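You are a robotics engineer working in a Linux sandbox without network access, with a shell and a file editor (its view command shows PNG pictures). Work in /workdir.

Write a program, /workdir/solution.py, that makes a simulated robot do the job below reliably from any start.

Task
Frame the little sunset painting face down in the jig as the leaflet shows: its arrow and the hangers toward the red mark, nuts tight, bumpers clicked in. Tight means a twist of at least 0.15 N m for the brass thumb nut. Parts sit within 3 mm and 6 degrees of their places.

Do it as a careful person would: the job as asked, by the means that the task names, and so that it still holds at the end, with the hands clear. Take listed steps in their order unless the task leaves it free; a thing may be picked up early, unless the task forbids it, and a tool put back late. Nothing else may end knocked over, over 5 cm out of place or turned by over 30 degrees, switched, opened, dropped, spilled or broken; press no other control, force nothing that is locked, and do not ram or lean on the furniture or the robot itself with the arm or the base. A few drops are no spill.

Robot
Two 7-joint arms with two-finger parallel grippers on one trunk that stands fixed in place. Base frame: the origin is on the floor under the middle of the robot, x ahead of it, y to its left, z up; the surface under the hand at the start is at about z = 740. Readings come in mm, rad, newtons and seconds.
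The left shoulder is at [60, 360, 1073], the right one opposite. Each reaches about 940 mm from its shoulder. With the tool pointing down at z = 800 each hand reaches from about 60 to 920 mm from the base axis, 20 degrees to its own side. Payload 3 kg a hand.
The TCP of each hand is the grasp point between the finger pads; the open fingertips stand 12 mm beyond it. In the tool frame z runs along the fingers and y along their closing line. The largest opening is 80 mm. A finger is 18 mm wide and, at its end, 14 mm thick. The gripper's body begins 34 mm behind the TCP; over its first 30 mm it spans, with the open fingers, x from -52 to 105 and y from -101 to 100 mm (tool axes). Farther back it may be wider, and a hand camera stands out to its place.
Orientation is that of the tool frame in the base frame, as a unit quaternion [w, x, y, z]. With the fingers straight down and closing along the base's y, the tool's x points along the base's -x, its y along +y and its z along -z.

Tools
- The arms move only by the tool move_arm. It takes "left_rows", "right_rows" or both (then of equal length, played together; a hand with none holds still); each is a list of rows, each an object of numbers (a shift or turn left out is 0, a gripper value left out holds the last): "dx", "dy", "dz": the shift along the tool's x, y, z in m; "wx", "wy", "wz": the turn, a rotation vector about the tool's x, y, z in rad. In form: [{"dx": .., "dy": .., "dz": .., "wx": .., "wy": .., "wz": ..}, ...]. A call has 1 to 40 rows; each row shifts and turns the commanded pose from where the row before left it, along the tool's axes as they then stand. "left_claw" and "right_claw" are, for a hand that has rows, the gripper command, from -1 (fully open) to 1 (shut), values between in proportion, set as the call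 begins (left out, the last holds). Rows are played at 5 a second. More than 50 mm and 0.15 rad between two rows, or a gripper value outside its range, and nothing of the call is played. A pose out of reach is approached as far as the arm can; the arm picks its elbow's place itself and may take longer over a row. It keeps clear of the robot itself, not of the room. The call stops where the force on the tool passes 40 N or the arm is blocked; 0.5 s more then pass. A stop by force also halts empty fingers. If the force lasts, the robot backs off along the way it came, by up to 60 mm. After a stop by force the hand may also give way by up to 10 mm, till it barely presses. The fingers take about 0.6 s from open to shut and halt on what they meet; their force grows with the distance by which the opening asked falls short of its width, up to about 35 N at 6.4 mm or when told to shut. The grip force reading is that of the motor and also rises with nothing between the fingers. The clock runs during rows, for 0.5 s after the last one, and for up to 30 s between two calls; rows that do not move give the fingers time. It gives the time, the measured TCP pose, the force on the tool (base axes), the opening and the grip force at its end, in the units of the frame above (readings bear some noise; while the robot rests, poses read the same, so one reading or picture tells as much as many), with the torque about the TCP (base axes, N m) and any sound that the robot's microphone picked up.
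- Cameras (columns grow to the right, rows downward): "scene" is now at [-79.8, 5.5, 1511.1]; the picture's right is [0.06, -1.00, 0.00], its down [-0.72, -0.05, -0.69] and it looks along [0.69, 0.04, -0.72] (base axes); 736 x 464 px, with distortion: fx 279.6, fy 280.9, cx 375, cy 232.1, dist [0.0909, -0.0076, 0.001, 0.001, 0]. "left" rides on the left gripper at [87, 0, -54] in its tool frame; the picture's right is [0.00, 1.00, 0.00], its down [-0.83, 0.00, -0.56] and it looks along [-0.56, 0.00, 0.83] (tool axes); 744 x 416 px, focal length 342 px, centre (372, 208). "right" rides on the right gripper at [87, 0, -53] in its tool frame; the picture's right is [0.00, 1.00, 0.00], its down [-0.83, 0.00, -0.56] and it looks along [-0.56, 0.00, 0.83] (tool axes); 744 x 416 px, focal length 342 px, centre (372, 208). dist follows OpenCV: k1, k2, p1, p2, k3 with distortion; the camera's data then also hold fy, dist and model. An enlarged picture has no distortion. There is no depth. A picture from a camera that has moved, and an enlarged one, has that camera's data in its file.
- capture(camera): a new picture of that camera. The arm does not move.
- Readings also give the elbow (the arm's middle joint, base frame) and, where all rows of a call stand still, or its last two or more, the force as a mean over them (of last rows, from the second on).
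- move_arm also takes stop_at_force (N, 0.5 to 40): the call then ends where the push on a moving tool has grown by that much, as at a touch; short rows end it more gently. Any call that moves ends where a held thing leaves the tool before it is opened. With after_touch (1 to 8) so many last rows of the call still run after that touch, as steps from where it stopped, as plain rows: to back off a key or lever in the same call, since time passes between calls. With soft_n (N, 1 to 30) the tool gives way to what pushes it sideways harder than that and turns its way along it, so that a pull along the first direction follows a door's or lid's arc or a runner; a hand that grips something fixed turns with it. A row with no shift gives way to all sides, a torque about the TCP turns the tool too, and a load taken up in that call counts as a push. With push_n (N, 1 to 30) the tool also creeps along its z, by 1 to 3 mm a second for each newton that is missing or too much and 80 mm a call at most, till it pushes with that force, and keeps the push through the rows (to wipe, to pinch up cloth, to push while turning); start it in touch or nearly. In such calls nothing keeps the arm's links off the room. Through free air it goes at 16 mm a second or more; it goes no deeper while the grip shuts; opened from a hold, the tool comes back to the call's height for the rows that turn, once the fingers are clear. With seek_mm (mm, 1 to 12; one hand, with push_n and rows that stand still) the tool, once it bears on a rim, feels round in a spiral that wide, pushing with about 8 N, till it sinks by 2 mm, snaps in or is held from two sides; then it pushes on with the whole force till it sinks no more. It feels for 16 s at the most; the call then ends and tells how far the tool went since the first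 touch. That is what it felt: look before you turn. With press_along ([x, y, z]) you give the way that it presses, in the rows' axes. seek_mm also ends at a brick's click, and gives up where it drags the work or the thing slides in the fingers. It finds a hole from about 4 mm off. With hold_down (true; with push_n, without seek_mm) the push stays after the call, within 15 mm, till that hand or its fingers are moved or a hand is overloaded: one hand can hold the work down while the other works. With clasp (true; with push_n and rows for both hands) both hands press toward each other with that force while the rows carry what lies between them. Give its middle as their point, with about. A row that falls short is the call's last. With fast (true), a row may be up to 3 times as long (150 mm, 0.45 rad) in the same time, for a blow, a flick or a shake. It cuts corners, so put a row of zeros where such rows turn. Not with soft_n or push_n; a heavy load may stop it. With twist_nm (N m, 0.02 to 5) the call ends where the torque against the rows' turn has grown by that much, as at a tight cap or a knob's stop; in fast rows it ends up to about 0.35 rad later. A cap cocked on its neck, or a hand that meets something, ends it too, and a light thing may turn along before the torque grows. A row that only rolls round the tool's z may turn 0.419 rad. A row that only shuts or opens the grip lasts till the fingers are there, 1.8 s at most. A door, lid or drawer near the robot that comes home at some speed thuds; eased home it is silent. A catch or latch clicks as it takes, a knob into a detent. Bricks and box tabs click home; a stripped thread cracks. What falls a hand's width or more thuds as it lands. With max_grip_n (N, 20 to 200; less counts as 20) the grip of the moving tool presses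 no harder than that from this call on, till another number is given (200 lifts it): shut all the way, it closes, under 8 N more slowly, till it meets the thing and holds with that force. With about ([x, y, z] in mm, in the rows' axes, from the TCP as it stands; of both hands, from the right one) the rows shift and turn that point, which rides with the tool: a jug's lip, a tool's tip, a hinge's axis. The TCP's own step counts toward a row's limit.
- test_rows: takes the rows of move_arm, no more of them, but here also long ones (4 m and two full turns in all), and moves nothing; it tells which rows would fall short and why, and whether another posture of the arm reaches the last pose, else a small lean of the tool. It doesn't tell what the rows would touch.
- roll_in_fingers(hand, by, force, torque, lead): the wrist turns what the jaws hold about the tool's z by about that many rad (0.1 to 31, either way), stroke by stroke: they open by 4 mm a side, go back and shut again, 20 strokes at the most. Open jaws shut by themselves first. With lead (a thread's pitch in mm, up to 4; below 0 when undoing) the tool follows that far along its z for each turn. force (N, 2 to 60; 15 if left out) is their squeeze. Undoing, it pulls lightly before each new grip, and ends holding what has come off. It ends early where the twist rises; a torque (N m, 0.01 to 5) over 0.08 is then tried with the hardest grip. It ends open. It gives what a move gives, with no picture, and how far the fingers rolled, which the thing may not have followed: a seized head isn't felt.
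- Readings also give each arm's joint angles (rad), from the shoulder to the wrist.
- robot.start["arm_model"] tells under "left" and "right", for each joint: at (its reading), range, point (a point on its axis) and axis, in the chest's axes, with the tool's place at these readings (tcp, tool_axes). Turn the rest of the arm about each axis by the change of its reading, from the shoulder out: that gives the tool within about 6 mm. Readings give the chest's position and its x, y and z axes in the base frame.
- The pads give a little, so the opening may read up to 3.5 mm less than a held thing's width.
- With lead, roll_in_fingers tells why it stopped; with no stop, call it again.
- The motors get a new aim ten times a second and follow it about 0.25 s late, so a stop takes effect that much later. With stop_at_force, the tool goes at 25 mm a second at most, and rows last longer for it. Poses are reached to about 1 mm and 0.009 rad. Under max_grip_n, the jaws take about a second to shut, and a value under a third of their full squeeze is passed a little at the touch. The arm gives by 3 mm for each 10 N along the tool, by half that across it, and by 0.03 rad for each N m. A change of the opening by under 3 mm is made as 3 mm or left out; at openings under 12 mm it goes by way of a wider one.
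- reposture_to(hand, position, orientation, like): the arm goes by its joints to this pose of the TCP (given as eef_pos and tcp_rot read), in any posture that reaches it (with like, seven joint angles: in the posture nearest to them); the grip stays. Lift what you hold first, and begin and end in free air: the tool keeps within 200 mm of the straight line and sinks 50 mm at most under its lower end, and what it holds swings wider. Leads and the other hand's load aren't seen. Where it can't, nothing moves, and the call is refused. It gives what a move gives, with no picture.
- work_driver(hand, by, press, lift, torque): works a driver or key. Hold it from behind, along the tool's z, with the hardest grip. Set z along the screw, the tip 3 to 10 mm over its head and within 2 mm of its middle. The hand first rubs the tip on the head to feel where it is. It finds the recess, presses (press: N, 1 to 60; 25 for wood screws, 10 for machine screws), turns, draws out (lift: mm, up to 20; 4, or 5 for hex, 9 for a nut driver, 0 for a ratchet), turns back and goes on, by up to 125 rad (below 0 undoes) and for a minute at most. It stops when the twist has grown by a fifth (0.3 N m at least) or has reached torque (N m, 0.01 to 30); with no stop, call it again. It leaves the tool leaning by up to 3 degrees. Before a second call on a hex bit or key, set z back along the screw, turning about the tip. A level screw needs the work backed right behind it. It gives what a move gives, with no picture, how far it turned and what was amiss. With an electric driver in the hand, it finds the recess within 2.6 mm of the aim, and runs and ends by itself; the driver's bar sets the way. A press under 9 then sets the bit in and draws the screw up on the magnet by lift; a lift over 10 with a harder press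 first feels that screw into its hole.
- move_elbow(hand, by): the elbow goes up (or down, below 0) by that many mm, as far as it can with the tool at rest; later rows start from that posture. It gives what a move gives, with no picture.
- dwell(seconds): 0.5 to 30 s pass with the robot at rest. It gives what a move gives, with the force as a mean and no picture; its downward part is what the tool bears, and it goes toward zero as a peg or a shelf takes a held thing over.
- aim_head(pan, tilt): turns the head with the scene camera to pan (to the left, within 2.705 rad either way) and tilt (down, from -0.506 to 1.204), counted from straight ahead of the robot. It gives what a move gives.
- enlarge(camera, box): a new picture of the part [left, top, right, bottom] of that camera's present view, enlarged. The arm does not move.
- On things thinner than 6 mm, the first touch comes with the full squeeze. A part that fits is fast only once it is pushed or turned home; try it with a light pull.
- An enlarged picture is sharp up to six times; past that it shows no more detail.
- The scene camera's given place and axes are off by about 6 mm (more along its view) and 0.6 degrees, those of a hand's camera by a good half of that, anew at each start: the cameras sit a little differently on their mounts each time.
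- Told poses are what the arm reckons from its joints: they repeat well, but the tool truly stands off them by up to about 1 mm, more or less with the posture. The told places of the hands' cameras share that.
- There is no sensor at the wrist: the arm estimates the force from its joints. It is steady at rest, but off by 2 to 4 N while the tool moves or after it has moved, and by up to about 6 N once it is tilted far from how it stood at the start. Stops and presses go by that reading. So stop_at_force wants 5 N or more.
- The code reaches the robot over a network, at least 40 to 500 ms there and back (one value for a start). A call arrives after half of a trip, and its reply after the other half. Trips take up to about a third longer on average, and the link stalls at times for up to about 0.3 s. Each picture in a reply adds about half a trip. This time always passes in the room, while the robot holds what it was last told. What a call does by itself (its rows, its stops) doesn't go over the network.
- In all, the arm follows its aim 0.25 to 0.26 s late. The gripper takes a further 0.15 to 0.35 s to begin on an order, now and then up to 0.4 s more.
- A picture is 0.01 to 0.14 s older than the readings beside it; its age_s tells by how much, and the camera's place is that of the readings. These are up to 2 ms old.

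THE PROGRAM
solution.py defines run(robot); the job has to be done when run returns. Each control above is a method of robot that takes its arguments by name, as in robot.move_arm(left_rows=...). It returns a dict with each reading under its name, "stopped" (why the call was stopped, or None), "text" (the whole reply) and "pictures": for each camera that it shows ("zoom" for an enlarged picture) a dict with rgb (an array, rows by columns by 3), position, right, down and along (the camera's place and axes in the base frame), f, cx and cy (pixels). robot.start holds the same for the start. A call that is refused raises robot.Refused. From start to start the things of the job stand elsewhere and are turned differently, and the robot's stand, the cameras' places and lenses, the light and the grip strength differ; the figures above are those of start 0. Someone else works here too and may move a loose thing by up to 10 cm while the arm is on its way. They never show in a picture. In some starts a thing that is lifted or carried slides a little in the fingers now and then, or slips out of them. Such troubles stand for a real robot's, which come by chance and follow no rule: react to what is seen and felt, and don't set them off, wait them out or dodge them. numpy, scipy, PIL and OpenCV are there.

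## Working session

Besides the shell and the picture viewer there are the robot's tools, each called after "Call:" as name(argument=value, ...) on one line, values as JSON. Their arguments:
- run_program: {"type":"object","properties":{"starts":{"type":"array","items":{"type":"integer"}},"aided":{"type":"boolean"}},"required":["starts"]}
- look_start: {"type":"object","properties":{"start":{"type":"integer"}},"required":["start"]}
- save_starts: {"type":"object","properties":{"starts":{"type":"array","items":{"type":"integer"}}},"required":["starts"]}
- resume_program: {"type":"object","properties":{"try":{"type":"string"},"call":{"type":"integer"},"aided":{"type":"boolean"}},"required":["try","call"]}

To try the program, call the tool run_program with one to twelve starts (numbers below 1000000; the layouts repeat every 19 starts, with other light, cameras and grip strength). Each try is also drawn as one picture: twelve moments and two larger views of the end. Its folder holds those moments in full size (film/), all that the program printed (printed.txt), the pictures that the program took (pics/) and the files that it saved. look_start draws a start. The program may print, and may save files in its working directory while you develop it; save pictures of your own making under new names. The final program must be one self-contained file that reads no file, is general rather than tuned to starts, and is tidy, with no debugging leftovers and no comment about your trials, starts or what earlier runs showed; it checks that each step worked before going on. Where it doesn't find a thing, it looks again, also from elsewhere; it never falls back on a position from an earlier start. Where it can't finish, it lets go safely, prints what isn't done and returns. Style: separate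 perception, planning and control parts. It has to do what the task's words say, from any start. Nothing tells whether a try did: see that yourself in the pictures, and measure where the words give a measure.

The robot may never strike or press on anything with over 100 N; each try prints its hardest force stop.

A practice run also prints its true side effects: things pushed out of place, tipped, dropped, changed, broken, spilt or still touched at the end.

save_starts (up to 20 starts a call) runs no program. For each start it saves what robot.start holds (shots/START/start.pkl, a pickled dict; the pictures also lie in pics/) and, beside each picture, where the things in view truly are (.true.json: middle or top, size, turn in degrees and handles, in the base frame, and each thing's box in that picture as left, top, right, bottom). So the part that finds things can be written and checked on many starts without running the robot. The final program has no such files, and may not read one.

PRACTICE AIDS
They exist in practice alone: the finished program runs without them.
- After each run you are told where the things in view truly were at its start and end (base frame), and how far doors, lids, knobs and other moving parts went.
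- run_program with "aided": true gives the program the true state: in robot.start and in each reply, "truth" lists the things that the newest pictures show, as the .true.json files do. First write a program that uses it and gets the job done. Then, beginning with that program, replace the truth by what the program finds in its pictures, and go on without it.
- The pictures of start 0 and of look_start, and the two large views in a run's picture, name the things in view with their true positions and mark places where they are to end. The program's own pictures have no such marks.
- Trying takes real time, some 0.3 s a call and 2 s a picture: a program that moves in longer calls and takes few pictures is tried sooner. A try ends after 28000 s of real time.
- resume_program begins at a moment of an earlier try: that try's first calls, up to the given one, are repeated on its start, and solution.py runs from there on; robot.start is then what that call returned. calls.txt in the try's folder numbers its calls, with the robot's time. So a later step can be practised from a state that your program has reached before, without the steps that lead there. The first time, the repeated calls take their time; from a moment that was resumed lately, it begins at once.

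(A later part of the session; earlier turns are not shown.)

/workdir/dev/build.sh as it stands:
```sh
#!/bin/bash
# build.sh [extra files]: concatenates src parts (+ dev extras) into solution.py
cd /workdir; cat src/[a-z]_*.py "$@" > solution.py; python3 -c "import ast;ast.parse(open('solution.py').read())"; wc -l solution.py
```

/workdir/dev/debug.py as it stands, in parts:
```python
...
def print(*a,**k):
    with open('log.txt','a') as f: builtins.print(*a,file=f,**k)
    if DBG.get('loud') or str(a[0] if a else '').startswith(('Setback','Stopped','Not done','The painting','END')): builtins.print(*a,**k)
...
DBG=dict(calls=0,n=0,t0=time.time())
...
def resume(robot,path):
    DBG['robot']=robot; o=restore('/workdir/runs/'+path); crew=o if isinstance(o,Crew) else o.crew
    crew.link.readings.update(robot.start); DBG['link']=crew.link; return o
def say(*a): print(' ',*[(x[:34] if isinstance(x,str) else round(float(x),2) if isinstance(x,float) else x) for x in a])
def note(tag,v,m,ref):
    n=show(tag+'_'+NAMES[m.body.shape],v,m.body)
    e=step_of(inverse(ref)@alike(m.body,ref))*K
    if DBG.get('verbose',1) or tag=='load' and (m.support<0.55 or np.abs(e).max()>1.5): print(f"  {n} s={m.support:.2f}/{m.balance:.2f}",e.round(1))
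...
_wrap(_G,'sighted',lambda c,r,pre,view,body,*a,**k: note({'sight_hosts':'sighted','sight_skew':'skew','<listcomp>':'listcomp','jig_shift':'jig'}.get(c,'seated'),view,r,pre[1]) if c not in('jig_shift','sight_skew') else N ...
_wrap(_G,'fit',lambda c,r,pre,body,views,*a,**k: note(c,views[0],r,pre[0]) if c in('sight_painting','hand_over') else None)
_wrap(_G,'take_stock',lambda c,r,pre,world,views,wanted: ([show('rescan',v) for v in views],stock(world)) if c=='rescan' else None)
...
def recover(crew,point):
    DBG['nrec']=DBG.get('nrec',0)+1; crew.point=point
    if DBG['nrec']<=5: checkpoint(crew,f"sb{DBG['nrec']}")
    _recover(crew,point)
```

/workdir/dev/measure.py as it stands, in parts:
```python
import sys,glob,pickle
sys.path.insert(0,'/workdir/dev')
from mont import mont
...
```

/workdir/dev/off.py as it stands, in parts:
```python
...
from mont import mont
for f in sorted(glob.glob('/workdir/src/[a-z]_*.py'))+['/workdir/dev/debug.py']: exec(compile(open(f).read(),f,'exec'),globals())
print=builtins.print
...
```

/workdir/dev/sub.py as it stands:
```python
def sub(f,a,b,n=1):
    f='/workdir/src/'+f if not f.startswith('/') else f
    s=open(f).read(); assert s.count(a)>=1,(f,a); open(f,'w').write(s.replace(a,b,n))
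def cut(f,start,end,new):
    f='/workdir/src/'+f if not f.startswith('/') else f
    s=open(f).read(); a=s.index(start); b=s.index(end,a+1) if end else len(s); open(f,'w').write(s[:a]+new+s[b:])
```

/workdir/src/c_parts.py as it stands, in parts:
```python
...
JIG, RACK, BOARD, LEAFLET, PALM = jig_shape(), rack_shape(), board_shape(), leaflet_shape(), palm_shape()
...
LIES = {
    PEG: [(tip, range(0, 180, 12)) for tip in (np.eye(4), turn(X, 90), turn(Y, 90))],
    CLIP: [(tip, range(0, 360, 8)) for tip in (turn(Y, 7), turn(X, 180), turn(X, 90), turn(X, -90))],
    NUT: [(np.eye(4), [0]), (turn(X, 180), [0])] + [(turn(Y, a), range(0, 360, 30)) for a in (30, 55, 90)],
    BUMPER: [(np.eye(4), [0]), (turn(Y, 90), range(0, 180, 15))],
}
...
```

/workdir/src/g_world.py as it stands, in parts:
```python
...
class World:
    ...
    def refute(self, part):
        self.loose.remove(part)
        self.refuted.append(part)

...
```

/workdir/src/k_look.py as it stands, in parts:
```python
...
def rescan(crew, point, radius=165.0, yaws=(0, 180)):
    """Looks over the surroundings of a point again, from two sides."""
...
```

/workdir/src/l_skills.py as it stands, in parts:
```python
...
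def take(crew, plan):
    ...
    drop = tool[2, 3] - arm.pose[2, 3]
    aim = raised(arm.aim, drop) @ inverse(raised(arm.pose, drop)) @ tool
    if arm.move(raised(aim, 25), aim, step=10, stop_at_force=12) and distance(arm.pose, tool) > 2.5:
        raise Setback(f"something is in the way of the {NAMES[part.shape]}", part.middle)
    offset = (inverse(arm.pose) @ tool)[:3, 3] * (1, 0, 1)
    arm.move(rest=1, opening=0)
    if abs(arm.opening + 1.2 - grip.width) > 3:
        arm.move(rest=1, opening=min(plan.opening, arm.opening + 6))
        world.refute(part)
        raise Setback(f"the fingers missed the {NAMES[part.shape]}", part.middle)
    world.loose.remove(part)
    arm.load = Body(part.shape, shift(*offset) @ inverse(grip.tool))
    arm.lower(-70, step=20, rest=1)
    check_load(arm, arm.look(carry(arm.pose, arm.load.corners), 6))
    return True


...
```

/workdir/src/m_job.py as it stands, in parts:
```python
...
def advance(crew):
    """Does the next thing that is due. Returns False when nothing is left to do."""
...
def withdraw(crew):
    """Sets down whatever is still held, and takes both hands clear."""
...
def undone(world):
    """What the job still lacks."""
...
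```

```bash
cd /workdir; python3 - <<'EOF'
import sys; sys.path.insert(0,'/workdir/dev')
from sub import *
sub('l_skills.py','''        world.refute(part)
''','''        if part.shape in LIES:
            world.refute(part)
''')
sub('/workdir/dev/debug.py',"if c in('sight_painting','hand_over') else None)","if c=='sight_painting' else None)\n_wrap(_G,'held_out',lambda c,r,pre,view,guess,tool: note('hand_over',view,r,pre[1]))")
sub('/workdir/dev/debug.py',"    crew.link.readings.update(robot.start);","    crew.world.__dict__.setdefault('refuted',[]); crew.link.readings.update(robot.start);")
EOF
dev/build.sh && python3 dev/lint.py
cat > dev/x20.py <<'EOF'
def run(robot):
    crew=resume(robot,'053_start157/ck_pegs.pkl')
    DBG['loud']=1
    w=crew.world
    for _ in range(6):
        if ('painting',0) in w.built: break
        try: advance(crew)
        except Setback as e: print('Setback',e); recover(crew,e.point)
    rescan(crew,[b for b in w.fixtures if b.shape is RACK][0].middle)
    withdraw(crew); print('END',undone(crew.world))
EOF
dev/build.sh dev/debug.py dev/x20.py
```

```text
3063 solution.py
undefined []
unused member Arm ROW_MM
unused global run
long fit 35
lines 3064 over120 []
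3 blanks []
3184 solution.py
```

Call:
resume_program(try="053_start157", call=393)

```text
start 157: the program ran to its end; ended at 835 s after 65 calls; force stops 0; side effects: none; picture: runs/054_start157/film.png
truly, at the start (base frame, mm): hanger frame bar middle [498.0, 395.0, 760.0], turned -178.0 degrees; drilled frame bar middle [580.0, 257.0, 760.0], turned -3.0 degrees; short frame bar middle [605.0, 320.0, 760.0], turned 7.0 degrees; short frame bar middle [555.0, 472.0, 760.0], turned -178.0 degrees; yellow bow-tie peg middle [408.0, 144.0, 746.0], turned 119.0 degrees; white canvas clip middle [422.0, -7.0, 743.0], turned 118.0 degrees; yellow bow-tie peg middle [499.0, -343.0, 754.0], turned -49.0 degrees; white canvas clip middle [642.0, -45.0, 755.0], turned 67.0 degrees; yellow bow-tie peg middle [439.0, -116.0, 746.0], turned 16.0 degrees; white canvas clip middle [557.0, -334.0, 756.0], turned 13.0 degrees; yellow bow-tie peg middle [608.0, -194.0, 746.0], turned 149.0 degrees; white canvas clip middle [592.0, 101.0, 755.0], turned -11.0 degrees; little sunset painting middle [713.0, -174.0, 780.0], turned -95.0 degrees; brass thumb nut middle [398.0, -68.0, 745.0], turned 119.0 degrees; brass thumb nut middle [721.0, 36.0, 745.0], turned 65.0 degrees; brass thumb nut middle [615.0, -407.0, 745.0], turned 114.0 degrees
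truly, at the end (base frame, mm): hanger frame bar middle [650.0, 54.0, 772.0], turned 90.0 degrees; drilled frame bar middle [500.0, 55.0, 772.0], turned -90.0 degrees; short frame bar middle [576.0, 155.0, 772.0], turned 180.0 degrees; short frame bar middle [575.0, -46.0, 772.0], turned 0.0 degrees; white canvas clip middle [422.0, -7.0, 743.0], turned 118.0 degrees; yellow bow-tie peg middle [651.0, -46.0, 766.0], turned -135.0 degrees; white canvas clip middle [754.0, 101.0, 743.0], turned 60.0 degrees; white canvas clip middle [557.0, -334.0, 756.0], turned 13.0 degrees; yellow bow-tie peg middle [499.0, -45.0, 766.0], turned 135.0 degrees; white canvas clip middle [753.0, 193.0, 743.0], turned 56.0 degrees; little sunset painting middle [575.0, 56.0, 765.0], turned 90.0 degrees; brass thumb nut middle [398.0, -68.0, 745.0], turned 119.0 degrees; brass thumb nut middle [721.0, 36.0, 745.0], turned 65.0 degrees; brass thumb nut middle [615.0, -407.0, 745.0], turned 114.0 degrees; brass thumb nut middle [582.0, -112.0, 745.0], turned 148.0 degrees; cork bumper middle [402.0, -196.0, 747.0], turned -102.0 degrees
pa100/2.0 cl78/0.12 cl70 bu84/1.0 bu85/1.0 nu72 nu71 nu70 nu66 cl84 cl96 | missing {} ['ji', 'le', 'ea', 'ra', 'bo']
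  d081_sight_painting_painting s=0.77/0.97 [-0.2 -0.4  0.   0.  -0.   0.4]
  d082_sight_painting_painting s=0.70/0.98 [ 0.1  0.2  0.   0.  -0.  -0.1]
  closed hook_painting 16.0
CHECKPOINT pegs call 413 t=736.1 real=405
  d083_hand_over_painting s=0.78/0.91 [ 0.3  4.7  0.4 -0.2 -0.  -2.5]
  d084_hand_over_painting s=0.79/0.93 [ 0.1 -0.2 -0.   0.   0.2  0. ]
  closed hand_over 19.5
  d085_load_painting s=0.80/0.94 [-0.4 -0.1  0.  -0.3  0.3  0. ]
  d086_sighted_hanger_bar s=0.83/0.74 [-0.4  0.7 -0.  -0.  -0.  -0.3]
  d087_sighted_short_bar s=0.50/0.65 [ 0.5 -0.6  0.  -0.   0.   0. ]
  d088_sighted_drilled_bar s=0.00/0.00 [0. 0. 0. 0. 0. 0.]
  d089_sighted_short_bar s=0.76/0.80 [ 1.2 -1.  -0.  -0.  -0.  -0.1]
  feel enter True 0.37 2.2
  feel enter False 1.27 5.9
  d090_sighted_hanger_bar s=0.87/0.79 [-0.5 -0.2  0.   0.  -0.   0. ]
  d091_sighted_short_bar s=0.86/0.87 [-0.2  0.7 -0.   0.   0.   0.2]
  d092_sighted_drilled_bar s=0.89/0.81 [ 0.3 -0.4  0.   0.  -0.  -0.2]
  d093_sighted_short_bar s=0.90/0.88 [-1.  -0.2  0.  -0.   0.   0.3]
  d094_seated_painting s=0.73/0.93 [ 0.1  0.8  0.2 -0.  -0.  -0. ]
  height ('painting', 0) 0.15
CHECKPOINT painting call 446 t=807.2 real=471
cl78/0.12 cl70 bu84/1.0 bu85/1.0 nu72 nu71 nu70 nu66 cl84 cl96 | missing {} ['ji', 'le', 'ea', 'ra', 'bo']
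END ['clip not in place (4)', 'nut not in place (4)', 'bumper not in place (2)']
```

```bash
cd /workdir; cp -r src old/src_055; dev/build.sh dev/debug.py; df -h /workdir | tail -1
```

```text
3174 solution.py
/dev/vda        252G   16G   67G  19% /
```

Call:
run_program(starts=[167,168,169,170,171,172,173,174,175,176,177,178])

```text
start 167: the program ran to its end; ended at 1802 s after 990 calls; force stops 0; side effects: none; picture: runs/055_start167/film.png
truly, at the start (base frame, mm): hanger frame bar middle [499.0, 384.0, 760.0], turned 6.0 degrees; drilled frame bar middle [605.0, 251.0, 760.0], turned -170.0 degrees; short frame bar middle [569.0, 322.0, 760.0], turned 0.0 degrees; short frame bar middle [545.0, 460.0, 760.0], turned -3.0 degrees; yellow bow-tie peg middle [350.0, -6.0, 746.0], turned 69.0 degrees; white canvas clip middle [577.0, -132.0, 743.0], turned -171.0 degrees; yellow bow-tie peg middle [347.0, -90.0, 746.0], turned -145.0 degrees; white canvas clip middle [394.0, 44.0, 743.0], turned 10.0 degrees; yellow bow-tie peg middle [534.0, -155.0, 746.0], turned -173.0 degrees; white canvas clip middle [576.0, 79.0, 755.0], turned 100.0 degrees; yellow bow-tie peg middle [351.0, -416.0, 746.0], turned 87.0 degrees; white canvas clip middle [392.0, -421.0, 743.0], turned -151.0 degrees; little sunset painting middle [710.0, -235.0, 780.0], turned -105.0 degrees; brass thumb nut middle [374.0, 110.0, 745.0], turned -18.0 degrees; brass thumb nut middle [437.0, -151.0, 753.0], turned -77.0 degrees; brass thumb nut middle [697.0, -10.0, 745.0], turned -26.0 degrees
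truly, at the end (base frame, mm): hanger frame bar middle [600.0, 54.0, 772.0], turned 90.0 degrees; drilled frame bar middle [451.0, 55.0, 772.0], turned -90.0 degrees; short frame bar middle [526.0, 155.0, 772.0], turned 180.0 degrees; short frame bar middle [525.0, -45.0, 772.0], turned 0.0 degrees; yellow bow-tie peg middle [451.0, 155.0, 766.0], turned 45.0 degrees; white canvas clip middle [598.0, 54.0, 773.0], turned 91.0 degrees; white canvas clip middle [525.0, 153.0, 773.0], turned -179.0 degrees; yellow bow-tie peg middle [450.0, -46.0, 766.0], turned -45.0 degrees; white canvas clip middle [452.0, 55.0, 773.0], turned -92.0 degrees; yellow bow-tie peg middle [599.0, -46.0, 766.0], turned 44.0 degrees; white canvas clip middle [525.0, -45.0, 773.0], turned -1.0 degrees; little sunset painting middle [525.0, 55.0, 765.0], turned 90.0 degrees; brass thumb nut middle [448.0, 55.0, 784.0], turned -43.0 degrees; brass thumb nut middle [526.0, 158.0, 784.0], turned -159.0 degrees; brass thumb nut middle [603.0, 54.0, 784.0], turned -106.0 degrees; brass thumb nut middle [525.0, -48.0, 784.0], turned -65.0 degrees
The painting is framed.
END calls=990 t=1801.5 real=3067 setbacks=0

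start 168: the program ran to its end; ended at 2042 s after 1035 calls; force stops 0; side effects: none; picture: runs/055_start168/film.png
truly, at the start (base frame, mm): hanger frame bar middle [636.0, 697.0, 760.0], turned 2.0 degrees; drilled frame bar middle [550.0, 398.0, 760.0], turned 4.0 degrees; short frame bar middle [535.0, 472.0, 760.0], turned 0.0 degrees; short frame bar middle [491.0, 596.0, 760.0], turned 28.0 degrees; yellow bow-tie peg middle [542.0, -34.0, 746.0], turned -88.0 degrees; white canvas clip middle [363.0, 81.0, 743.0], turned 43.0 degrees; yellow bow-tie peg middle [572.0, -28.0, 746.0], turned 13.0 degrees; white canvas clip middle [539.0, 49.0, 747.0], turned -120.0 degrees; yellow bow-tie peg middle [458.0, 37.0, 746.0], turned -177.0 degrees; white canvas clip middle [442.0, -179.0, 751.0], turned -115.0 degrees; yellow bow-tie peg middle [383.0, -54.0, 754.0], turned 72.0 degrees; white canvas clip middle [378.0, -241.0, 747.0], turned 78.0 degrees; little sunset painting middle [639.0, -142.0, 780.0], turned -91.0 degrees; brass thumb nut middle [367.0, 196.0, 745.0], turned 68.0 degrees; brass thumb nut middle [348.0, -109.0, 745.0], turned -98.0 degrees; brass thumb nut middle [466.0, -237.0, 750.0], turned 156.0 degrees
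truly, at the end (base frame, mm): hanger frame bar middle [599.0, 205.0, 772.0], turned 90.0 degrees; drilled frame bar middle [451.0, 205.0, 772.0], turned -90.0 degrees; short frame bar middle [525.0, 105.0, 772.0], turned 0.0 degrees; short frame bar middle [525.0, 305.0, 772.0], turned 180.0 degrees; white canvas clip middle [598.0, 205.0, 773.0], turned 90.0 degrees; yellow bow-tie peg middle [450.0, 305.0, 766.0], turned 45.0 degrees; white canvas clip middle [525.0, 106.0, 773.0], turned 0.0 degrees; yellow bow-tie peg middle [600.0, 105.0, 766.0], turned -135.0 degrees; white canvas clip middle [525.0, 304.0, 773.0], turned 178.0 degrees; white canvas clip middle [452.0, 206.0, 773.0], turned -89.0 degrees; little sunset painting middle [526.0, 205.0, 765.0], turned 90.0 degrees; brass thumb nut middle [525.0, 102.0, 784.0], turned 135.0 degrees; brass thumb nut middle [602.0, 205.0, 784.0], turned -57.0 degrees; brass thumb nut middle [448.0, 205.0, 784.0], turned 171.0 degrees; brass thumb nut middle [525.0, 308.0, 784.0], turned -115.0 degrees; cork bumper middle [447.0, 267.0, 775.0], turned 2.0 degrees
The painting is framed.
END calls=1035 t=2041.7 real=3232 setbacks=0

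start 169: the program ran to its end; ended at 2127 s after 1153 calls; force stops 0; side effects: none; picture: runs/055_start169/film.png
truly, at the start (base frame, mm): hanger frame bar middle [572.0, 539.0, 760.0], turned 2.0 degrees; drilled frame bar middle [577.0, 406.0, 760.0], turned 6.0 degrees; short frame bar middle [601.0, 474.0, 760.0], turned -3.0 degrees; short frame bar middle [528.0, 690.0, 760.0], turned 161.0 degrees; yellow bow-tie peg middle [725.0, 190.0, 746.0], turned -48.0 degrees; white canvas clip middle [629.0, 150.0, 755.0], turned 159.0 degrees; yellow bow-tie peg middle [425.0, 37.0, 746.0], turned -164.0 degrees; white canvas clip middle [582.0, 40.0, 745.0], turned -100.0 degrees; yellow bow-tie peg middle [416.0, 231.0, 746.0], turned -20.0 degrees; white canvas clip middle [512.0, -267.0, 743.0], turned 93.0 degrees; yellow bow-tie peg middle [485.0, -224.0, 754.0], turned -114.0 degrees; white canvas clip middle [438.0, 96.0, 745.0], turned 6.0 degrees; little sunset painting middle [670.0, -110.0, 780.0], turned -83.0 degrees; brass thumb nut middle [446.0, -256.0, 745.0], turned -107.0 degrees; brass thumb nut middle [580.0, -266.0, 745.0], turned -14.0 degrees; brass thumb nut middle [393.0, -134.0, 745.0], turned 95.0 degrees
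truly, at the end (base frame, mm): hanger frame bar middle [649.0, 205.0, 772.0], turned 90.0 degrees; drilled frame bar middle [501.0, 204.0, 772.0], turned -90.0 degrees; short frame bar middle [575.0, 104.0, 772.0], turned 0.0 degrees; short frame bar middle [575.0, 305.0, 772.0], turned -180.0 degrees; white canvas clip middle [575.0, 304.0, 773.0], turned 178.0 degrees; yellow bow-tie peg middle [649.0, 104.0, 766.0], turned -135.0 degrees; white canvas clip middle [502.0, 204.0, 773.0], turned -90.0 degrees; yellow bow-tie peg middle [500.0, 305.0, 766.0], turned 46.0 degrees; white canvas clip middle [574.0, 106.0, 773.0], turned 0.0 degrees; white canvas clip middle [649.0, 204.0, 773.0], turned 90.0 degrees; little sunset painting middle [575.0, 205.0, 765.0], turned 90.0 degrees; brass thumb nut middle [498.0, 204.0, 784.0], turned -144.0 degrees; brass thumb nut middle [652.0, 205.0, 784.0], turned -10.0 degrees; brass thumb nut middle [575.0, 308.0, 784.0], turned -8.0 degrees; brass thumb nut middle [575.0, 101.0, 784.0], turned -170.0 degrees; cork bumper middle [498.0, 266.0, 775.0], turned 120.0 degrees
Setback: the drilled bar is not where it was.
Setback: the peg slipped out of the fingers.
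Setback: the clip slipped out of the fingers.
Setback: the nut slipped out of the fingers.
The painting is framed.
END calls=1153 t=2126.9 real=3441 setbacks=4

start 170: the program ran to its end; ended at 1632 s after 964 calls; force stops 0; side effects: none; picture: runs/055_start170/film.png
truly, at the start (base frame, mm): hanger frame bar middle [617.0, 443.0, 760.0], turned 3.0 degrees; drilled frame bar middle [670.0, 297.0, 760.0], turned 0.0 degrees; short frame bar middle [652.0, 367.0, 760.0], turned -166.0 degrees; short frame bar middle [627.0, 555.0, 760.0], turned -20.0 degrees; yellow bow-tie peg middle [483.0, -175.0, 754.0], turned -175.0 degrees; white canvas clip middle [442.0, -72.0, 743.0], turned 162.0 degrees; yellow bow-tie peg middle [780.0, -330.0, 746.0], turned -49.0 degrees; white canvas clip middle [592.0, -298.0, 751.0], turned -47.0 degrees; yellow bow-tie peg middle [521.0, -368.0, 746.0], turned -16.0 degrees; white canvas clip middle [690.0, -167.0, 743.0], turned 16.0 degrees; yellow bow-tie peg middle [573.0, -364.0, 746.0], turned -14.0 degrees; white canvas clip middle [446.0, -244.0, 743.0], turned -166.0 degrees; little sunset painting middle [825.0, -158.0, 780.0], turned -124.0 degrees; brass thumb nut middle [488.0, -1.0, 745.0], turned 129.0 degrees; brass thumb nut middle [678.0, -48.0, 749.0], turned -33.0 degrees; brass thumb nut middle [574.0, -168.0, 753.0], turned -137.0 degrees
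truly, at the end (base frame, mm): hanger frame bar middle [700.0, 104.0, 772.0], turned 90.0 degrees; drilled frame bar middle [551.0, 105.0, 772.0], turned -90.0 degrees; short frame bar middle [625.0, 205.0, 772.0], turned 180.0 degrees; short frame bar middle [625.0, 5.0, 772.0], turned 0.0 degrees; white canvas clip middle [625.0, 203.0, 773.0], turned 178.0 degrees; yellow bow-tie peg middle [550.0, 206.0, 766.0], turned -135.0 degrees; white canvas clip middle [625.0, 5.0, 773.0], turned 0.0 degrees; yellow bow-tie peg middle [551.0, 4.0, 766.0], turned 134.0 degrees; white canvas clip middle [698.0, 104.0, 773.0], turned 90.0 degrees; yellow bow-tie peg middle [700.0, 4.0, 766.0], turned 44.0 degrees; white canvas clip middle [552.0, 105.0, 773.0], turned -88.0 degrees; little sunset painting middle [625.0, 104.0, 765.0], turned 90.0 degrees; brass thumb nut middle [625.0, 208.0, 784.0], turned 22.0 degrees; brass thumb nut middle [703.0, 104.0, 784.0], turned -82.0 degrees; brass thumb nut middle [625.0, 2.0, 784.0], turned -75.0 degrees; brass thumb nut middle [548.0, 105.0, 784.0], turned 102.0 degrees
Setback: the short bar slipped out of the fingers.
The painting is framed.
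END calls=963 t=1631.7 real=2950 setbacks=1

start 171: the program ran to its end; ended at 1645 s after 927 calls; force stops 0; side effects: none; picture: runs/055_start171/film.png
truly, at the start (base frame, mm): hanger frame bar middle [761.0, 553.0, 760.0], turned -4.0 degrees; drilled frame bar middle [746.0, 415.0, 760.0], turned 2.0 degrees; short frame bar middle [646.0, 483.0, 760.0], turned 1.0 degrees; short frame bar middle [657.0, 680.0, 760.0], turned -160.0 degrees; yellow bow-tie peg middle [730.0, 28.0, 746.0], turned -102.0 degrees; white canvas clip middle [843.0, 225.0, 743.0], turned 60.0 degrees; yellow bow-tie peg middle [508.0, -43.0, 746.0], turned -2.0 degrees; white canvas clip middle [661.0, -86.0, 756.0], turned 61.0 degrees; yellow bow-tie peg middle [504.0, 87.0, 746.0], turned -48.0 degrees; white canvas clip middle [806.0, -2.0, 743.0], turned -48.0 degrees; yellow bow-tie peg middle [502.0, -201.0, 746.0], turned 83.0 degrees; white canvas clip middle [860.0, 91.0, 743.0], turned 56.0 degrees; little sunset painting middle [798.0, -96.0, 780.0], turned -86.0 degrees; brass thumb nut middle [542.0, 37.0, 745.0], turned -169.0 degrees; brass thumb nut middle [530.0, -124.0, 753.0], turned -139.0 degrees; brass thumb nut middle [858.0, -230.0, 745.0], turned 33.0 degrees
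truly, at the end (base frame, mm): hanger frame bar middle [750.0, 205.0, 772.0], turned 90.0 degrees; drilled frame bar middle [601.0, 204.0, 772.0], turned -90.0 degrees; short frame bar middle [675.0, 304.0, 772.0], turned 180.0 degrees; short frame bar middle [676.0, 105.0, 772.0], turned 0.0 degrees; yellow bow-tie peg middle [601.0, 104.0, 766.0], turned -43.0 degrees; white canvas clip middle [749.0, 204.0, 773.0], turned 91.0 degrees; white canvas clip middle [675.0, 304.0, 773.0], turned 179.0 degrees; yellow bow-tie peg middle [750.0, 105.0, 766.0], turned -135.0 degrees; white canvas clip middle [676.0, 106.0, 773.0], turned 2.0 degrees; white canvas clip middle [602.0, 205.0, 773.0], turned -89.0 degrees; little sunset painting middle [676.0, 205.0, 765.0], turned 90.0 degrees; brass thumb nut middle [598.0, 204.0, 784.0], turned -154.0 degrees; brass thumb nut middle [675.0, 307.0, 784.0], turned 138.0 degrees; brass thumb nut middle [676.0, 102.0, 784.0], turned 64.0 degrees; brass thumb nut middle [753.0, 205.0, 784.0], turned -6.0 degrees; cork bumper middle [598.0, 266.0, 775.0], turned -61.0 degrees
Setback: the peg is not where it was.
The painting is framed.
END calls=927 t=1645.3 real=3049 setbacks=1

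start 172: the program ran to its end; ended at 1772 s after 1005 calls; force stops 1, the hardest at 40 N; side effects: none; picture: runs/055_start172/film.png
truly, at the start (base frame, mm): hanger frame bar middle [621.0, 428.0, 760.0], turned 1.0 degrees; drilled frame bar middle [580.0, 306.0, 760.0], turned 175.0 degrees; short frame bar middle [562.0, 366.0, 760.0], turned 2.0 degrees; short frame bar middle [612.0, 567.0, 760.0], turned 145.0 degrees; yellow bow-tie peg middle [588.0, -319.0, 746.0], turned 92.0 degrees; white canvas clip middle [603.0, 33.0, 755.0], turned 49.0 degrees; yellow bow-tie peg middle [424.0, -105.0, 754.0], turned 104.0 degrees; white canvas clip middle [495.0, -51.0, 745.0], turned 97.0 degrees; yellow bow-tie peg middle [670.0, -89.0, 746.0], turned -171.0 degrees; white canvas clip middle [431.0, -49.0, 743.0], turned 109.0 degrees; yellow bow-tie peg middle [594.0, -59.0, 746.0], turned -167.0 degrees; white canvas clip middle [587.0, 131.0, 755.0], turned 29.0 degrees; little sunset painting middle [700.0, -192.0, 780.0], turned -77.0 degrees; brass thumb nut middle [616.0, -95.0, 745.0], turned -180.0 degrees; brass thumb nut middle [436.0, 36.0, 745.0], turned 126.0 degrees; brass thumb nut middle [638.0, -329.0, 745.0], turned 45.0 degrees
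truly, at the end (base frame, mm): hanger frame bar middle [650.0, 105.0, 772.0], turned 90.0 degrees; drilled frame bar middle [501.0, 104.0, 772.0], turned -90.0 degrees; short frame bar middle [576.0, 204.0, 772.0], turned -180.0 degrees; short frame bar middle [575.0, 5.0, 772.0], turned 0.0 degrees; yellow bow-tie peg middle [500.0, 4.0, 766.0], turned 137.0 degrees; white canvas clip middle [649.0, 105.0, 773.0], turned 91.0 degrees; yellow bow-tie peg middle [650.0, 4.0, 766.0], turned 44.0 degrees; white canvas clip middle [502.0, 104.0, 773.0], turned -91.0 degrees; white canvas clip middle [576.0, 204.0, 773.0], turned 179.0 degrees; yellow bow-tie peg middle [501.0, 204.0, 766.0], turned -138.0 degrees; white canvas clip middle [575.0, 5.0, 773.0], turned 1.0 degrees; little sunset painting middle [575.0, 104.0, 765.0], turned 90.0 degrees; brass thumb nut middle [576.0, 207.0, 784.0], turned 96.0 degrees; brass thumb nut middle [653.0, 105.0, 784.0], turned 40.0 degrees; brass thumb nut middle [575.0, 2.0, 784.0], turned 100.0 degrees; brass thumb nut middle [498.0, 104.0, 784.0], turned 21.0 degrees
The painting is framed.
END calls=1005 t=1772.1 real=3153 setbacks=0

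start 173: the program ran to its end; ended at 1905 s after 983 calls; force stops 0; side effects: none; picture: runs/055_start173/film.png
truly, at the start (base frame, mm): hanger frame bar middle [630.0, 457.0, 760.0], turned 2.0 degrees; drilled frame bar middle [703.0, 296.0, 760.0], turned -8.0 degrees; short frame bar middle [732.0, 371.0, 760.0], turned -1.0 degrees; short frame bar middle [732.0, 552.0, 760.0], turned -23.0 degrees; yellow bow-tie peg middle [836.0, 27.0, 746.0], turned 113.0 degrees; white canvas clip middle [830.0, -58.0, 743.0], turned -72.0 degrees; yellow bow-tie peg middle [535.0, -190.0, 754.0], turned 39.0 degrees; white canvas clip middle [499.0, 80.0, 743.0], turned -108.0 degrees; yellow bow-tie peg middle [674.0, -387.0, 746.0], turned 33.0 degrees; white canvas clip middle [512.0, 19.0, 743.0], turned 159.0 degrees; yellow bow-tie peg middle [615.0, -109.0, 754.0], turned 93.0 degrees; white canvas clip middle [571.0, -183.0, 751.0], turned 171.0 degrees; little sunset painting middle [791.0, -208.0, 780.0], turned -91.0 degrees; brass thumb nut middle [509.0, 158.0, 745.0], turned -74.0 degrees; brass thumb nut middle [833.0, 73.0, 745.0], turned 10.0 degrees; brass thumb nut middle [663.0, -308.0, 753.0], turned -166.0 degrees
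truly, at the end (base frame, mm): hanger frame bar middle [750.0, 105.0, 772.0], turned 90.0 degrees; drilled frame bar middle [601.0, 105.0, 772.0], turned -90.0 degrees; short frame bar middle [675.0, 205.0, 772.0], turned 180.0 degrees; short frame bar middle [676.0, 5.0, 772.0], turned 0.0 degrees; white canvas clip middle [676.0, 6.0, 773.0], turned 0.0 degrees; white canvas clip middle [749.0, 105.0, 773.0], turned 89.0 degrees; yellow bow-tie peg middle [750.0, 5.0, 766.0], turned -135.0 degrees; white canvas clip middle [602.0, 106.0, 773.0], turned -89.0 degrees; yellow bow-tie peg middle [600.0, 205.0, 766.0], turned 45.0 degrees; white canvas clip middle [674.0, 204.0, 773.0], turned 177.0 degrees; little sunset painting middle [675.0, 105.0, 765.0], turned 90.0 degrees; brass thumb nut middle [753.0, 105.0, 784.0], turned -128.0 degrees; brass thumb nut middle [675.0, 208.0, 784.0], turned 164.0 degrees; brass thumb nut middle [598.0, 105.0, 784.0], turned 175.0 degrees; brass thumb nut middle [676.0, 2.0, 784.0], turned 171.0 degrees; cork bumper middle [599.0, 43.0, 775.0], turned -95.0 degrees
Setback: the short bar slipped out of the fingers.
Setback: the short bar slipped out of the fingers.
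Setback: the peg is not where it was.
Setback: the peg slipped out of the fingers.
The painting is framed.
END calls=983 t=1905.2 real=3133 setbacks=4

start 174: the program ran to its end; ended at 1766 s after 902 calls; force stops 0; side effects: none; picture: runs/055_start174/film.png
truly, at the start (base frame, mm): hanger frame bar middle [526.0, 439.0, 760.0], turned -35.0 degrees; drilled frame bar middle [513.0, 314.0, 760.0], turned -2.0 degrees; short frame bar middle [692.0, 202.0, 760.0], turned 85.0 degrees; short frame bar middle [636.0, 575.0, 760.0], turned 170.0 degrees; yellow bow-tie peg middle [468.0, -246.0, 754.0], turned 117.0 degrees; white canvas clip middle [502.0, 110.0, 755.0], turned 168.0 degrees; yellow bow-tie peg middle [434.0, -252.0, 754.0], turned 103.0 degrees; white canvas clip middle [586.0, 75.0, 755.0], turned -58.0 degrees; yellow bow-tie peg middle [692.0, -77.0, 746.0], turned -46.0 degrees; white canvas clip middle [540.0, -367.0, 743.0], turned 117.0 degrees; yellow bow-tie peg middle [487.0, -308.0, 754.0], turned -98.0 degrees; white canvas clip middle [347.0, -193.0, 743.0], turned -53.0 degrees; little sunset painting middle [656.0, -223.0, 780.0], turned -83.0 degrees; brass thumb nut middle [467.0, -169.0, 753.0], turned 102.0 degrees; brass thumb nut middle [581.0, -87.0, 745.0], turned -118.0 degrees; brass thumb nut middle [445.0, -65.0, 745.0], turned 171.0 degrees
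truly, at the end (base frame, mm): hanger frame bar middle [599.0, 105.0, 772.0], turned 90.0 degrees; drilled frame bar middle [451.0, 104.0, 772.0], turned -90.0 degrees; short frame bar middle [524.0, 204.0, 772.0], turned 180.0 degrees; short frame bar middle [525.0, 4.0, 772.0], turned 0.0 degrees; yellow bow-tie peg middle [450.0, 205.0, 766.0], turned -131.0 degrees; white canvas clip middle [525.0, 6.0, 773.0], turned 0.0 degrees; white canvas clip middle [524.0, 204.0, 773.0], turned 178.0 degrees; white canvas clip middle [452.0, 104.0, 773.0], turned -91.0 degrees; white canvas clip middle [599.0, 105.0, 773.0], turned 91.0 degrees; little sunset painting middle [524.0, 104.0, 765.0], turned 90.0 degrees; brass thumb nut middle [448.0, 104.0, 784.0], turned 133.0 degrees; brass thumb nut middle [602.0, 105.0, 784.0], turned -132.0 degrees; brass thumb nut middle [524.0, 207.0, 784.0], turned 177.0 degrees; brass thumb nut middle [525.0, 1.0, 784.0], turned 90.0 degrees; cork bumper middle [447.0, 42.0, 775.0], turned -81.0 degrees; cork bumper middle [448.0, 166.0, 775.0], turned 100.0 degrees
Setback: the drilled bar is not where it was.
The painting is framed.
END calls=902 t=1765.6 real=3125 setbacks=1

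start 175: the program ran to its end; ended at 1795 s after 1034 calls; force stops 2, the hardest at 67 N; side effects: none; picture: runs/055_start175/film.png
truly, at the start (base frame, mm): hanger frame bar middle [509.0, 302.0, 760.0], turned 6.0 degrees; drilled frame bar middle [556.0, 151.0, 760.0], turned -5.0 degrees; short frame bar middle [534.0, 216.0, 760.0], turned 176.0 degrees; short frame bar middle [396.0, 405.0, 760.0], turned 167.0 degrees; yellow bow-tie peg middle [633.0, -175.0, 746.0], turned -160.0 degrees; white canvas clip middle [612.0, -496.0, 743.0], turned 107.0 degrees; yellow bow-tie peg middle [499.0, -519.0, 746.0], turned -54.0 degrees; white canvas clip middle [427.0, -524.0, 743.0], turned 41.0 degrees; yellow bow-tie peg middle [488.0, -294.0, 746.0], turned 109.0 degrees; white canvas clip middle [342.0, 3.0, 750.0], turned -48.0 degrees; yellow bow-tie peg middle [603.0, -221.0, 746.0], turned -105.0 degrees; white canvas clip middle [409.0, -324.0, 751.0], turned -149.0 degrees; little sunset painting middle [579.0, -342.0, 780.0], turned -89.0 degrees; brass thumb nut middle [337.0, -487.0, 750.0], turned -9.0 degrees; brass thumb nut middle [351.0, -312.0, 753.0], turned 40.0 degrees; brass thumb nut middle [347.0, -176.0, 749.0], turned 56.0 degrees
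truly, at the end (base frame, mm): hanger frame bar middle [550.0, -46.0, 772.0], turned 90.0 degrees; drilled frame bar middle [401.0, -46.0, 772.0], turned -90.0 degrees; short frame bar middle [475.0, 54.0, 772.0], turned 179.0 degrees; short frame bar middle [475.0, -146.0, 772.0], turned 0.0 degrees; yellow bow-tie peg middle [400.0, 55.0, 766.0], turned -133.0 degrees; white canvas clip middle [549.0, -46.0, 773.0], turned 90.0 degrees; yellow bow-tie peg middle [550.0, -146.0, 766.0], turned 42.0 degrees; white canvas clip middle [476.0, -145.0, 773.0], turned 0.0 degrees; yellow bow-tie peg middle [400.0, -146.0, 766.0], turned 135.0 degrees; white canvas clip middle [402.0, -45.0, 773.0], turned -90.0 degrees; yellow bow-tie peg middle [550.0, 54.0, 766.0], turned -43.0 degrees; white canvas clip middle [475.0, 54.0, 773.0], turned -179.0 degrees; little sunset painting middle [475.0, -46.0, 765.0], turned 90.0 degrees; brass thumb nut middle [553.0, -46.0, 784.0], turned 139.0 degrees; brass thumb nut middle [398.0, -46.0, 784.0], turned 19.0 degrees; brass thumb nut middle [475.0, 57.0, 784.0], turned -61.0 degrees
Setback: something is in the way of the nut.
The painting is framed.
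END calls=1034 t=1795.4 real=3422 setbacks=1

start 176: the program ran to its end; ended at 2085 s after 1028 calls; force stops 0; side effects: none; picture: runs/055_start176/film.png
truly, at the start (base frame, mm): hanger frame bar middle [498.0, 395.0, 760.0], turned -178.0 degrees; drilled frame bar middle [580.0, 257.0, 760.0], turned -3.0 degrees; short frame bar middle [605.0, 320.0, 760.0], turned 7.0 degrees; short frame bar middle [555.0, 472.0, 760.0], turned -178.0 degrees; yellow bow-tie peg middle [408.0, 144.0, 746.0], turned 119.0 degrees; white canvas clip middle [422.0, -7.0, 743.0], turned 118.0 degrees; yellow bow-tie peg middle [499.0, -343.0, 754.0], turned -49.0 degrees; white canvas clip middle [642.0, -45.0, 755.0], turned 67.0 degrees; yellow bow-tie peg middle [439.0, -116.0, 746.0], turned 16.0 degrees; white canvas clip middle [557.0, -334.0, 756.0], turned 13.0 degrees; yellow bow-tie peg middle [608.0, -194.0, 746.0], turned 149.0 degrees; white canvas clip middle [592.0, 101.0, 755.0], turned -11.0 degrees; little sunset painting middle [713.0, -174.0, 780.0], turned -95.0 degrees; brass thumb nut middle [398.0, -68.0, 745.0], turned 119.0 degrees; brass thumb nut middle [721.0, 36.0, 745.0], turned 65.0 degrees; brass thumb nut middle [615.0, -407.0, 745.0], turned 114.0 degrees
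truly, at the end (base frame, mm): hanger frame bar middle [649.0, 55.0, 772.0], turned 90.0 degrees; drilled frame bar middle [501.0, 54.0, 772.0], turned -90.0 degrees; short frame bar middle [575.0, 154.0, 772.0], turned 179.0 degrees; short frame bar middle [575.0, -46.0, 772.0], turned 0.0 degrees; white canvas clip middle [575.0, 154.0, 773.0], turned -178.0 degrees; yellow bow-tie peg middle [500.0, 155.0, 766.0], turned -132.0 degrees; white canvas clip middle [502.0, 55.0, 773.0], turned -89.0 degrees; yellow bow-tie peg middle [500.0, -46.0, 766.0], turned -45.0 degrees; white canvas clip middle [574.0, -45.0, 773.0], turned 0.0 degrees; yellow bow-tie peg middle [649.0, -46.0, 766.0], turned 45.0 degrees; white canvas clip middle [648.0, 54.0, 773.0], turned 92.0 degrees; little sunset painting middle [575.0, 54.0, 765.0], turned 90.0 degrees; brass thumb nut middle [652.0, 55.0, 784.0], turned 81.0 degrees; brass thumb nut middle [575.0, 157.0, 784.0], turned -23.0 degrees; brass thumb nut middle [575.0, -49.0, 784.0], turned -167.0 degrees; brass thumb nut middle [498.0, 54.0, 784.0], turned 142.0 degrees
Setback: the clip is not where it was.
Setback: the clip is not where it was.
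Setback: something is in the way of the clip.
Setback: the peg is not where it was.
The painting is framed.
END calls=1027 t=2085.1 real=3447 setbacks=4

start 177: the program ran to its end; ended at 1714 s after 955 calls; force stops 0; side effects: none; picture: runs/055_start177/film.png
truly, at the start (base frame, mm): hanger frame bar middle [657.0, 332.0, 760.0], turned -3.0 degrees; drilled frame bar middle [589.0, 184.0, 760.0], turned -172.0 degrees; short frame bar middle [627.0, 261.0, 760.0], turned 6.0 degrees; short frame bar middle [640.0, 417.0, 760.0], turned 10.0 degrees; yellow bow-tie peg middle [556.0, -210.0, 754.0], turned 27.0 degrees; white canvas clip middle [447.0, -196.0, 743.0], turned 151.0 degrees; yellow bow-tie peg middle [744.0, -171.0, 746.0], turned -145.0 degrees; white canvas clip middle [446.0, -335.0, 743.0], turned 24.0 degrees; yellow bow-tie peg middle [448.0, -262.0, 746.0], turned 94.0 degrees; white canvas clip middle [514.0, -193.0, 748.0], turned 156.0 degrees; yellow bow-tie peg middle [475.0, -91.0, 746.0], turned 45.0 degrees; white canvas clip middle [544.0, -381.0, 751.0], turned -52.0 degrees; little sunset painting middle [743.0, -317.0, 780.0], turned -93.0 degrees; brass thumb nut middle [523.0, -470.0, 745.0], turned 80.0 degrees; brass thumb nut middle [540.0, -429.0, 753.0], turned 45.0 degrees; brass thumb nut middle [464.0, -16.0, 745.0], turned -164.0 degrees
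truly, at the end (base frame, mm): hanger frame bar middle [699.0, 4.0, 772.0], turned 90.0 degrees; drilled frame bar middle [551.0, 4.0, 772.0], turned -90.0 degrees; short frame bar middle [625.0, 104.0, 772.0], turned 180.0 degrees; short frame bar middle [625.0, -96.0, 772.0], turned 0.0 degrees; yellow bow-tie peg middle [699.0, -96.0, 766.0], turned 45.0 degrees; white canvas clip middle [625.0, 103.0, 773.0], turned 178.0 degrees; yellow bow-tie peg middle [551.0, 105.0, 766.0], turned -135.0 degrees; white canvas clip middle [552.0, 5.0, 773.0], turned -90.0 degrees; yellow bow-tie peg middle [550.0, -96.0, 766.0], turned 135.0 degrees; white canvas clip middle [698.0, 4.0, 773.0], turned 90.0 degrees; yellow bow-tie peg middle [700.0, 104.0, 766.0], turned 134.0 degrees; white canvas clip middle [626.0, -94.0, 773.0], turned 0.0 degrees; little sunset painting middle [625.0, 4.0, 765.0], turned 90.0 degrees; brass thumb nut middle [625.0, -99.0, 784.0], turned 103.0 degrees; brass thumb nut middle [548.0, 4.0, 784.0], turned 50.0 degrees; brass thumb nut middle [625.0, 107.0, 784.0], turned 130.0 degrees
Setback: the short bar slipped out of the fingers.
The painting is framed.
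END calls=955 t=1713.8 real=3053 setbacks=1

start 178: the program ran to its end; ended at 1713 s after 968 calls; force stops 1, the hardest at 40 N; side effects: none; picture: runs/055_start178/film.png
truly, at the start (base frame, mm): hanger frame bar middle [513.0, 469.0, 760.0], turned 157.0 degrees; drilled frame bar middle [535.0, 358.0, 760.0], turned 0.0 degrees; short frame bar middle [695.0, 224.0, 760.0], turned -93.0 degrees; short frame bar middle [616.0, 614.0, 760.0], turned 24.0 degrees; yellow bow-tie peg middle [674.0, -18.0, 746.0], turned 82.0 degrees; white canvas clip middle [665.0, -289.0, 743.0], turned 7.0 degrees; yellow bow-tie peg middle [461.0, -307.0, 746.0], turned -36.0 degrees; white canvas clip middle [407.0, -11.0, 753.0], turned 162.0 degrees; yellow bow-tie peg middle [373.0, 178.0, 746.0], turned 136.0 degrees; white canvas clip middle [573.0, 168.0, 755.0], turned -84.0 degrees; yellow bow-tie peg middle [521.0, -16.0, 746.0], turned -18.0 degrees; white canvas clip middle [571.0, 118.0, 755.0], turned 24.0 degrees; little sunset painting middle [650.0, -172.0, 780.0], turned -95.0 degrees; brass thumb nut middle [466.0, -21.0, 750.0], turned -172.0 degrees; brass thumb nut middle [584.0, -25.0, 745.0], turned -119.0 degrees; brass thumb nut middle [508.0, -321.0, 745.0], turned -99.0 degrees
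truly, at the end (base frame, mm): hanger frame bar middle [599.0, 155.0, 772.0], turned 90.0 degrees; drilled frame bar middle [450.0, 155.0, 772.0], turned -90.0 degrees; short frame bar middle [524.0, 255.0, 772.0], turned -180.0 degrees; short frame bar middle [525.0, 55.0, 772.0], turned 0.0 degrees; white canvas clip middle [525.0, 56.0, 773.0], turned 1.0 degrees; yellow bow-tie peg middle [599.0, 55.0, 766.0], turned -136.0 degrees; white canvas clip middle [524.0, 255.0, 773.0], turned 177.0 degrees; yellow bow-tie peg middle [450.0, 255.0, 766.0], turned -133.0 degrees; white canvas clip middle [451.0, 156.0, 773.0], turned -90.0 degrees; yellow bow-tie peg middle [449.0, 55.0, 766.0], turned -45.0 degrees; white canvas clip middle [598.0, 156.0, 773.0], turned 89.0 degrees; little sunset painting middle [524.0, 155.0, 765.0], turned 90.0 degrees; brass thumb nut middle [602.0, 155.0, 784.0], turned -10.0 degrees; brass thumb nut middle [524.0, 258.0, 784.0], turned 169.0 degrees; brass thumb nut middle [525.0, 52.0, 784.0], turned -30.0 degrees; brass thumb nut middle [447.0, 155.0, 784.0], turned 79.0 degrees
The painting is framed.
END calls=968 t=1713.3 real=3334 setbacks=0
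```

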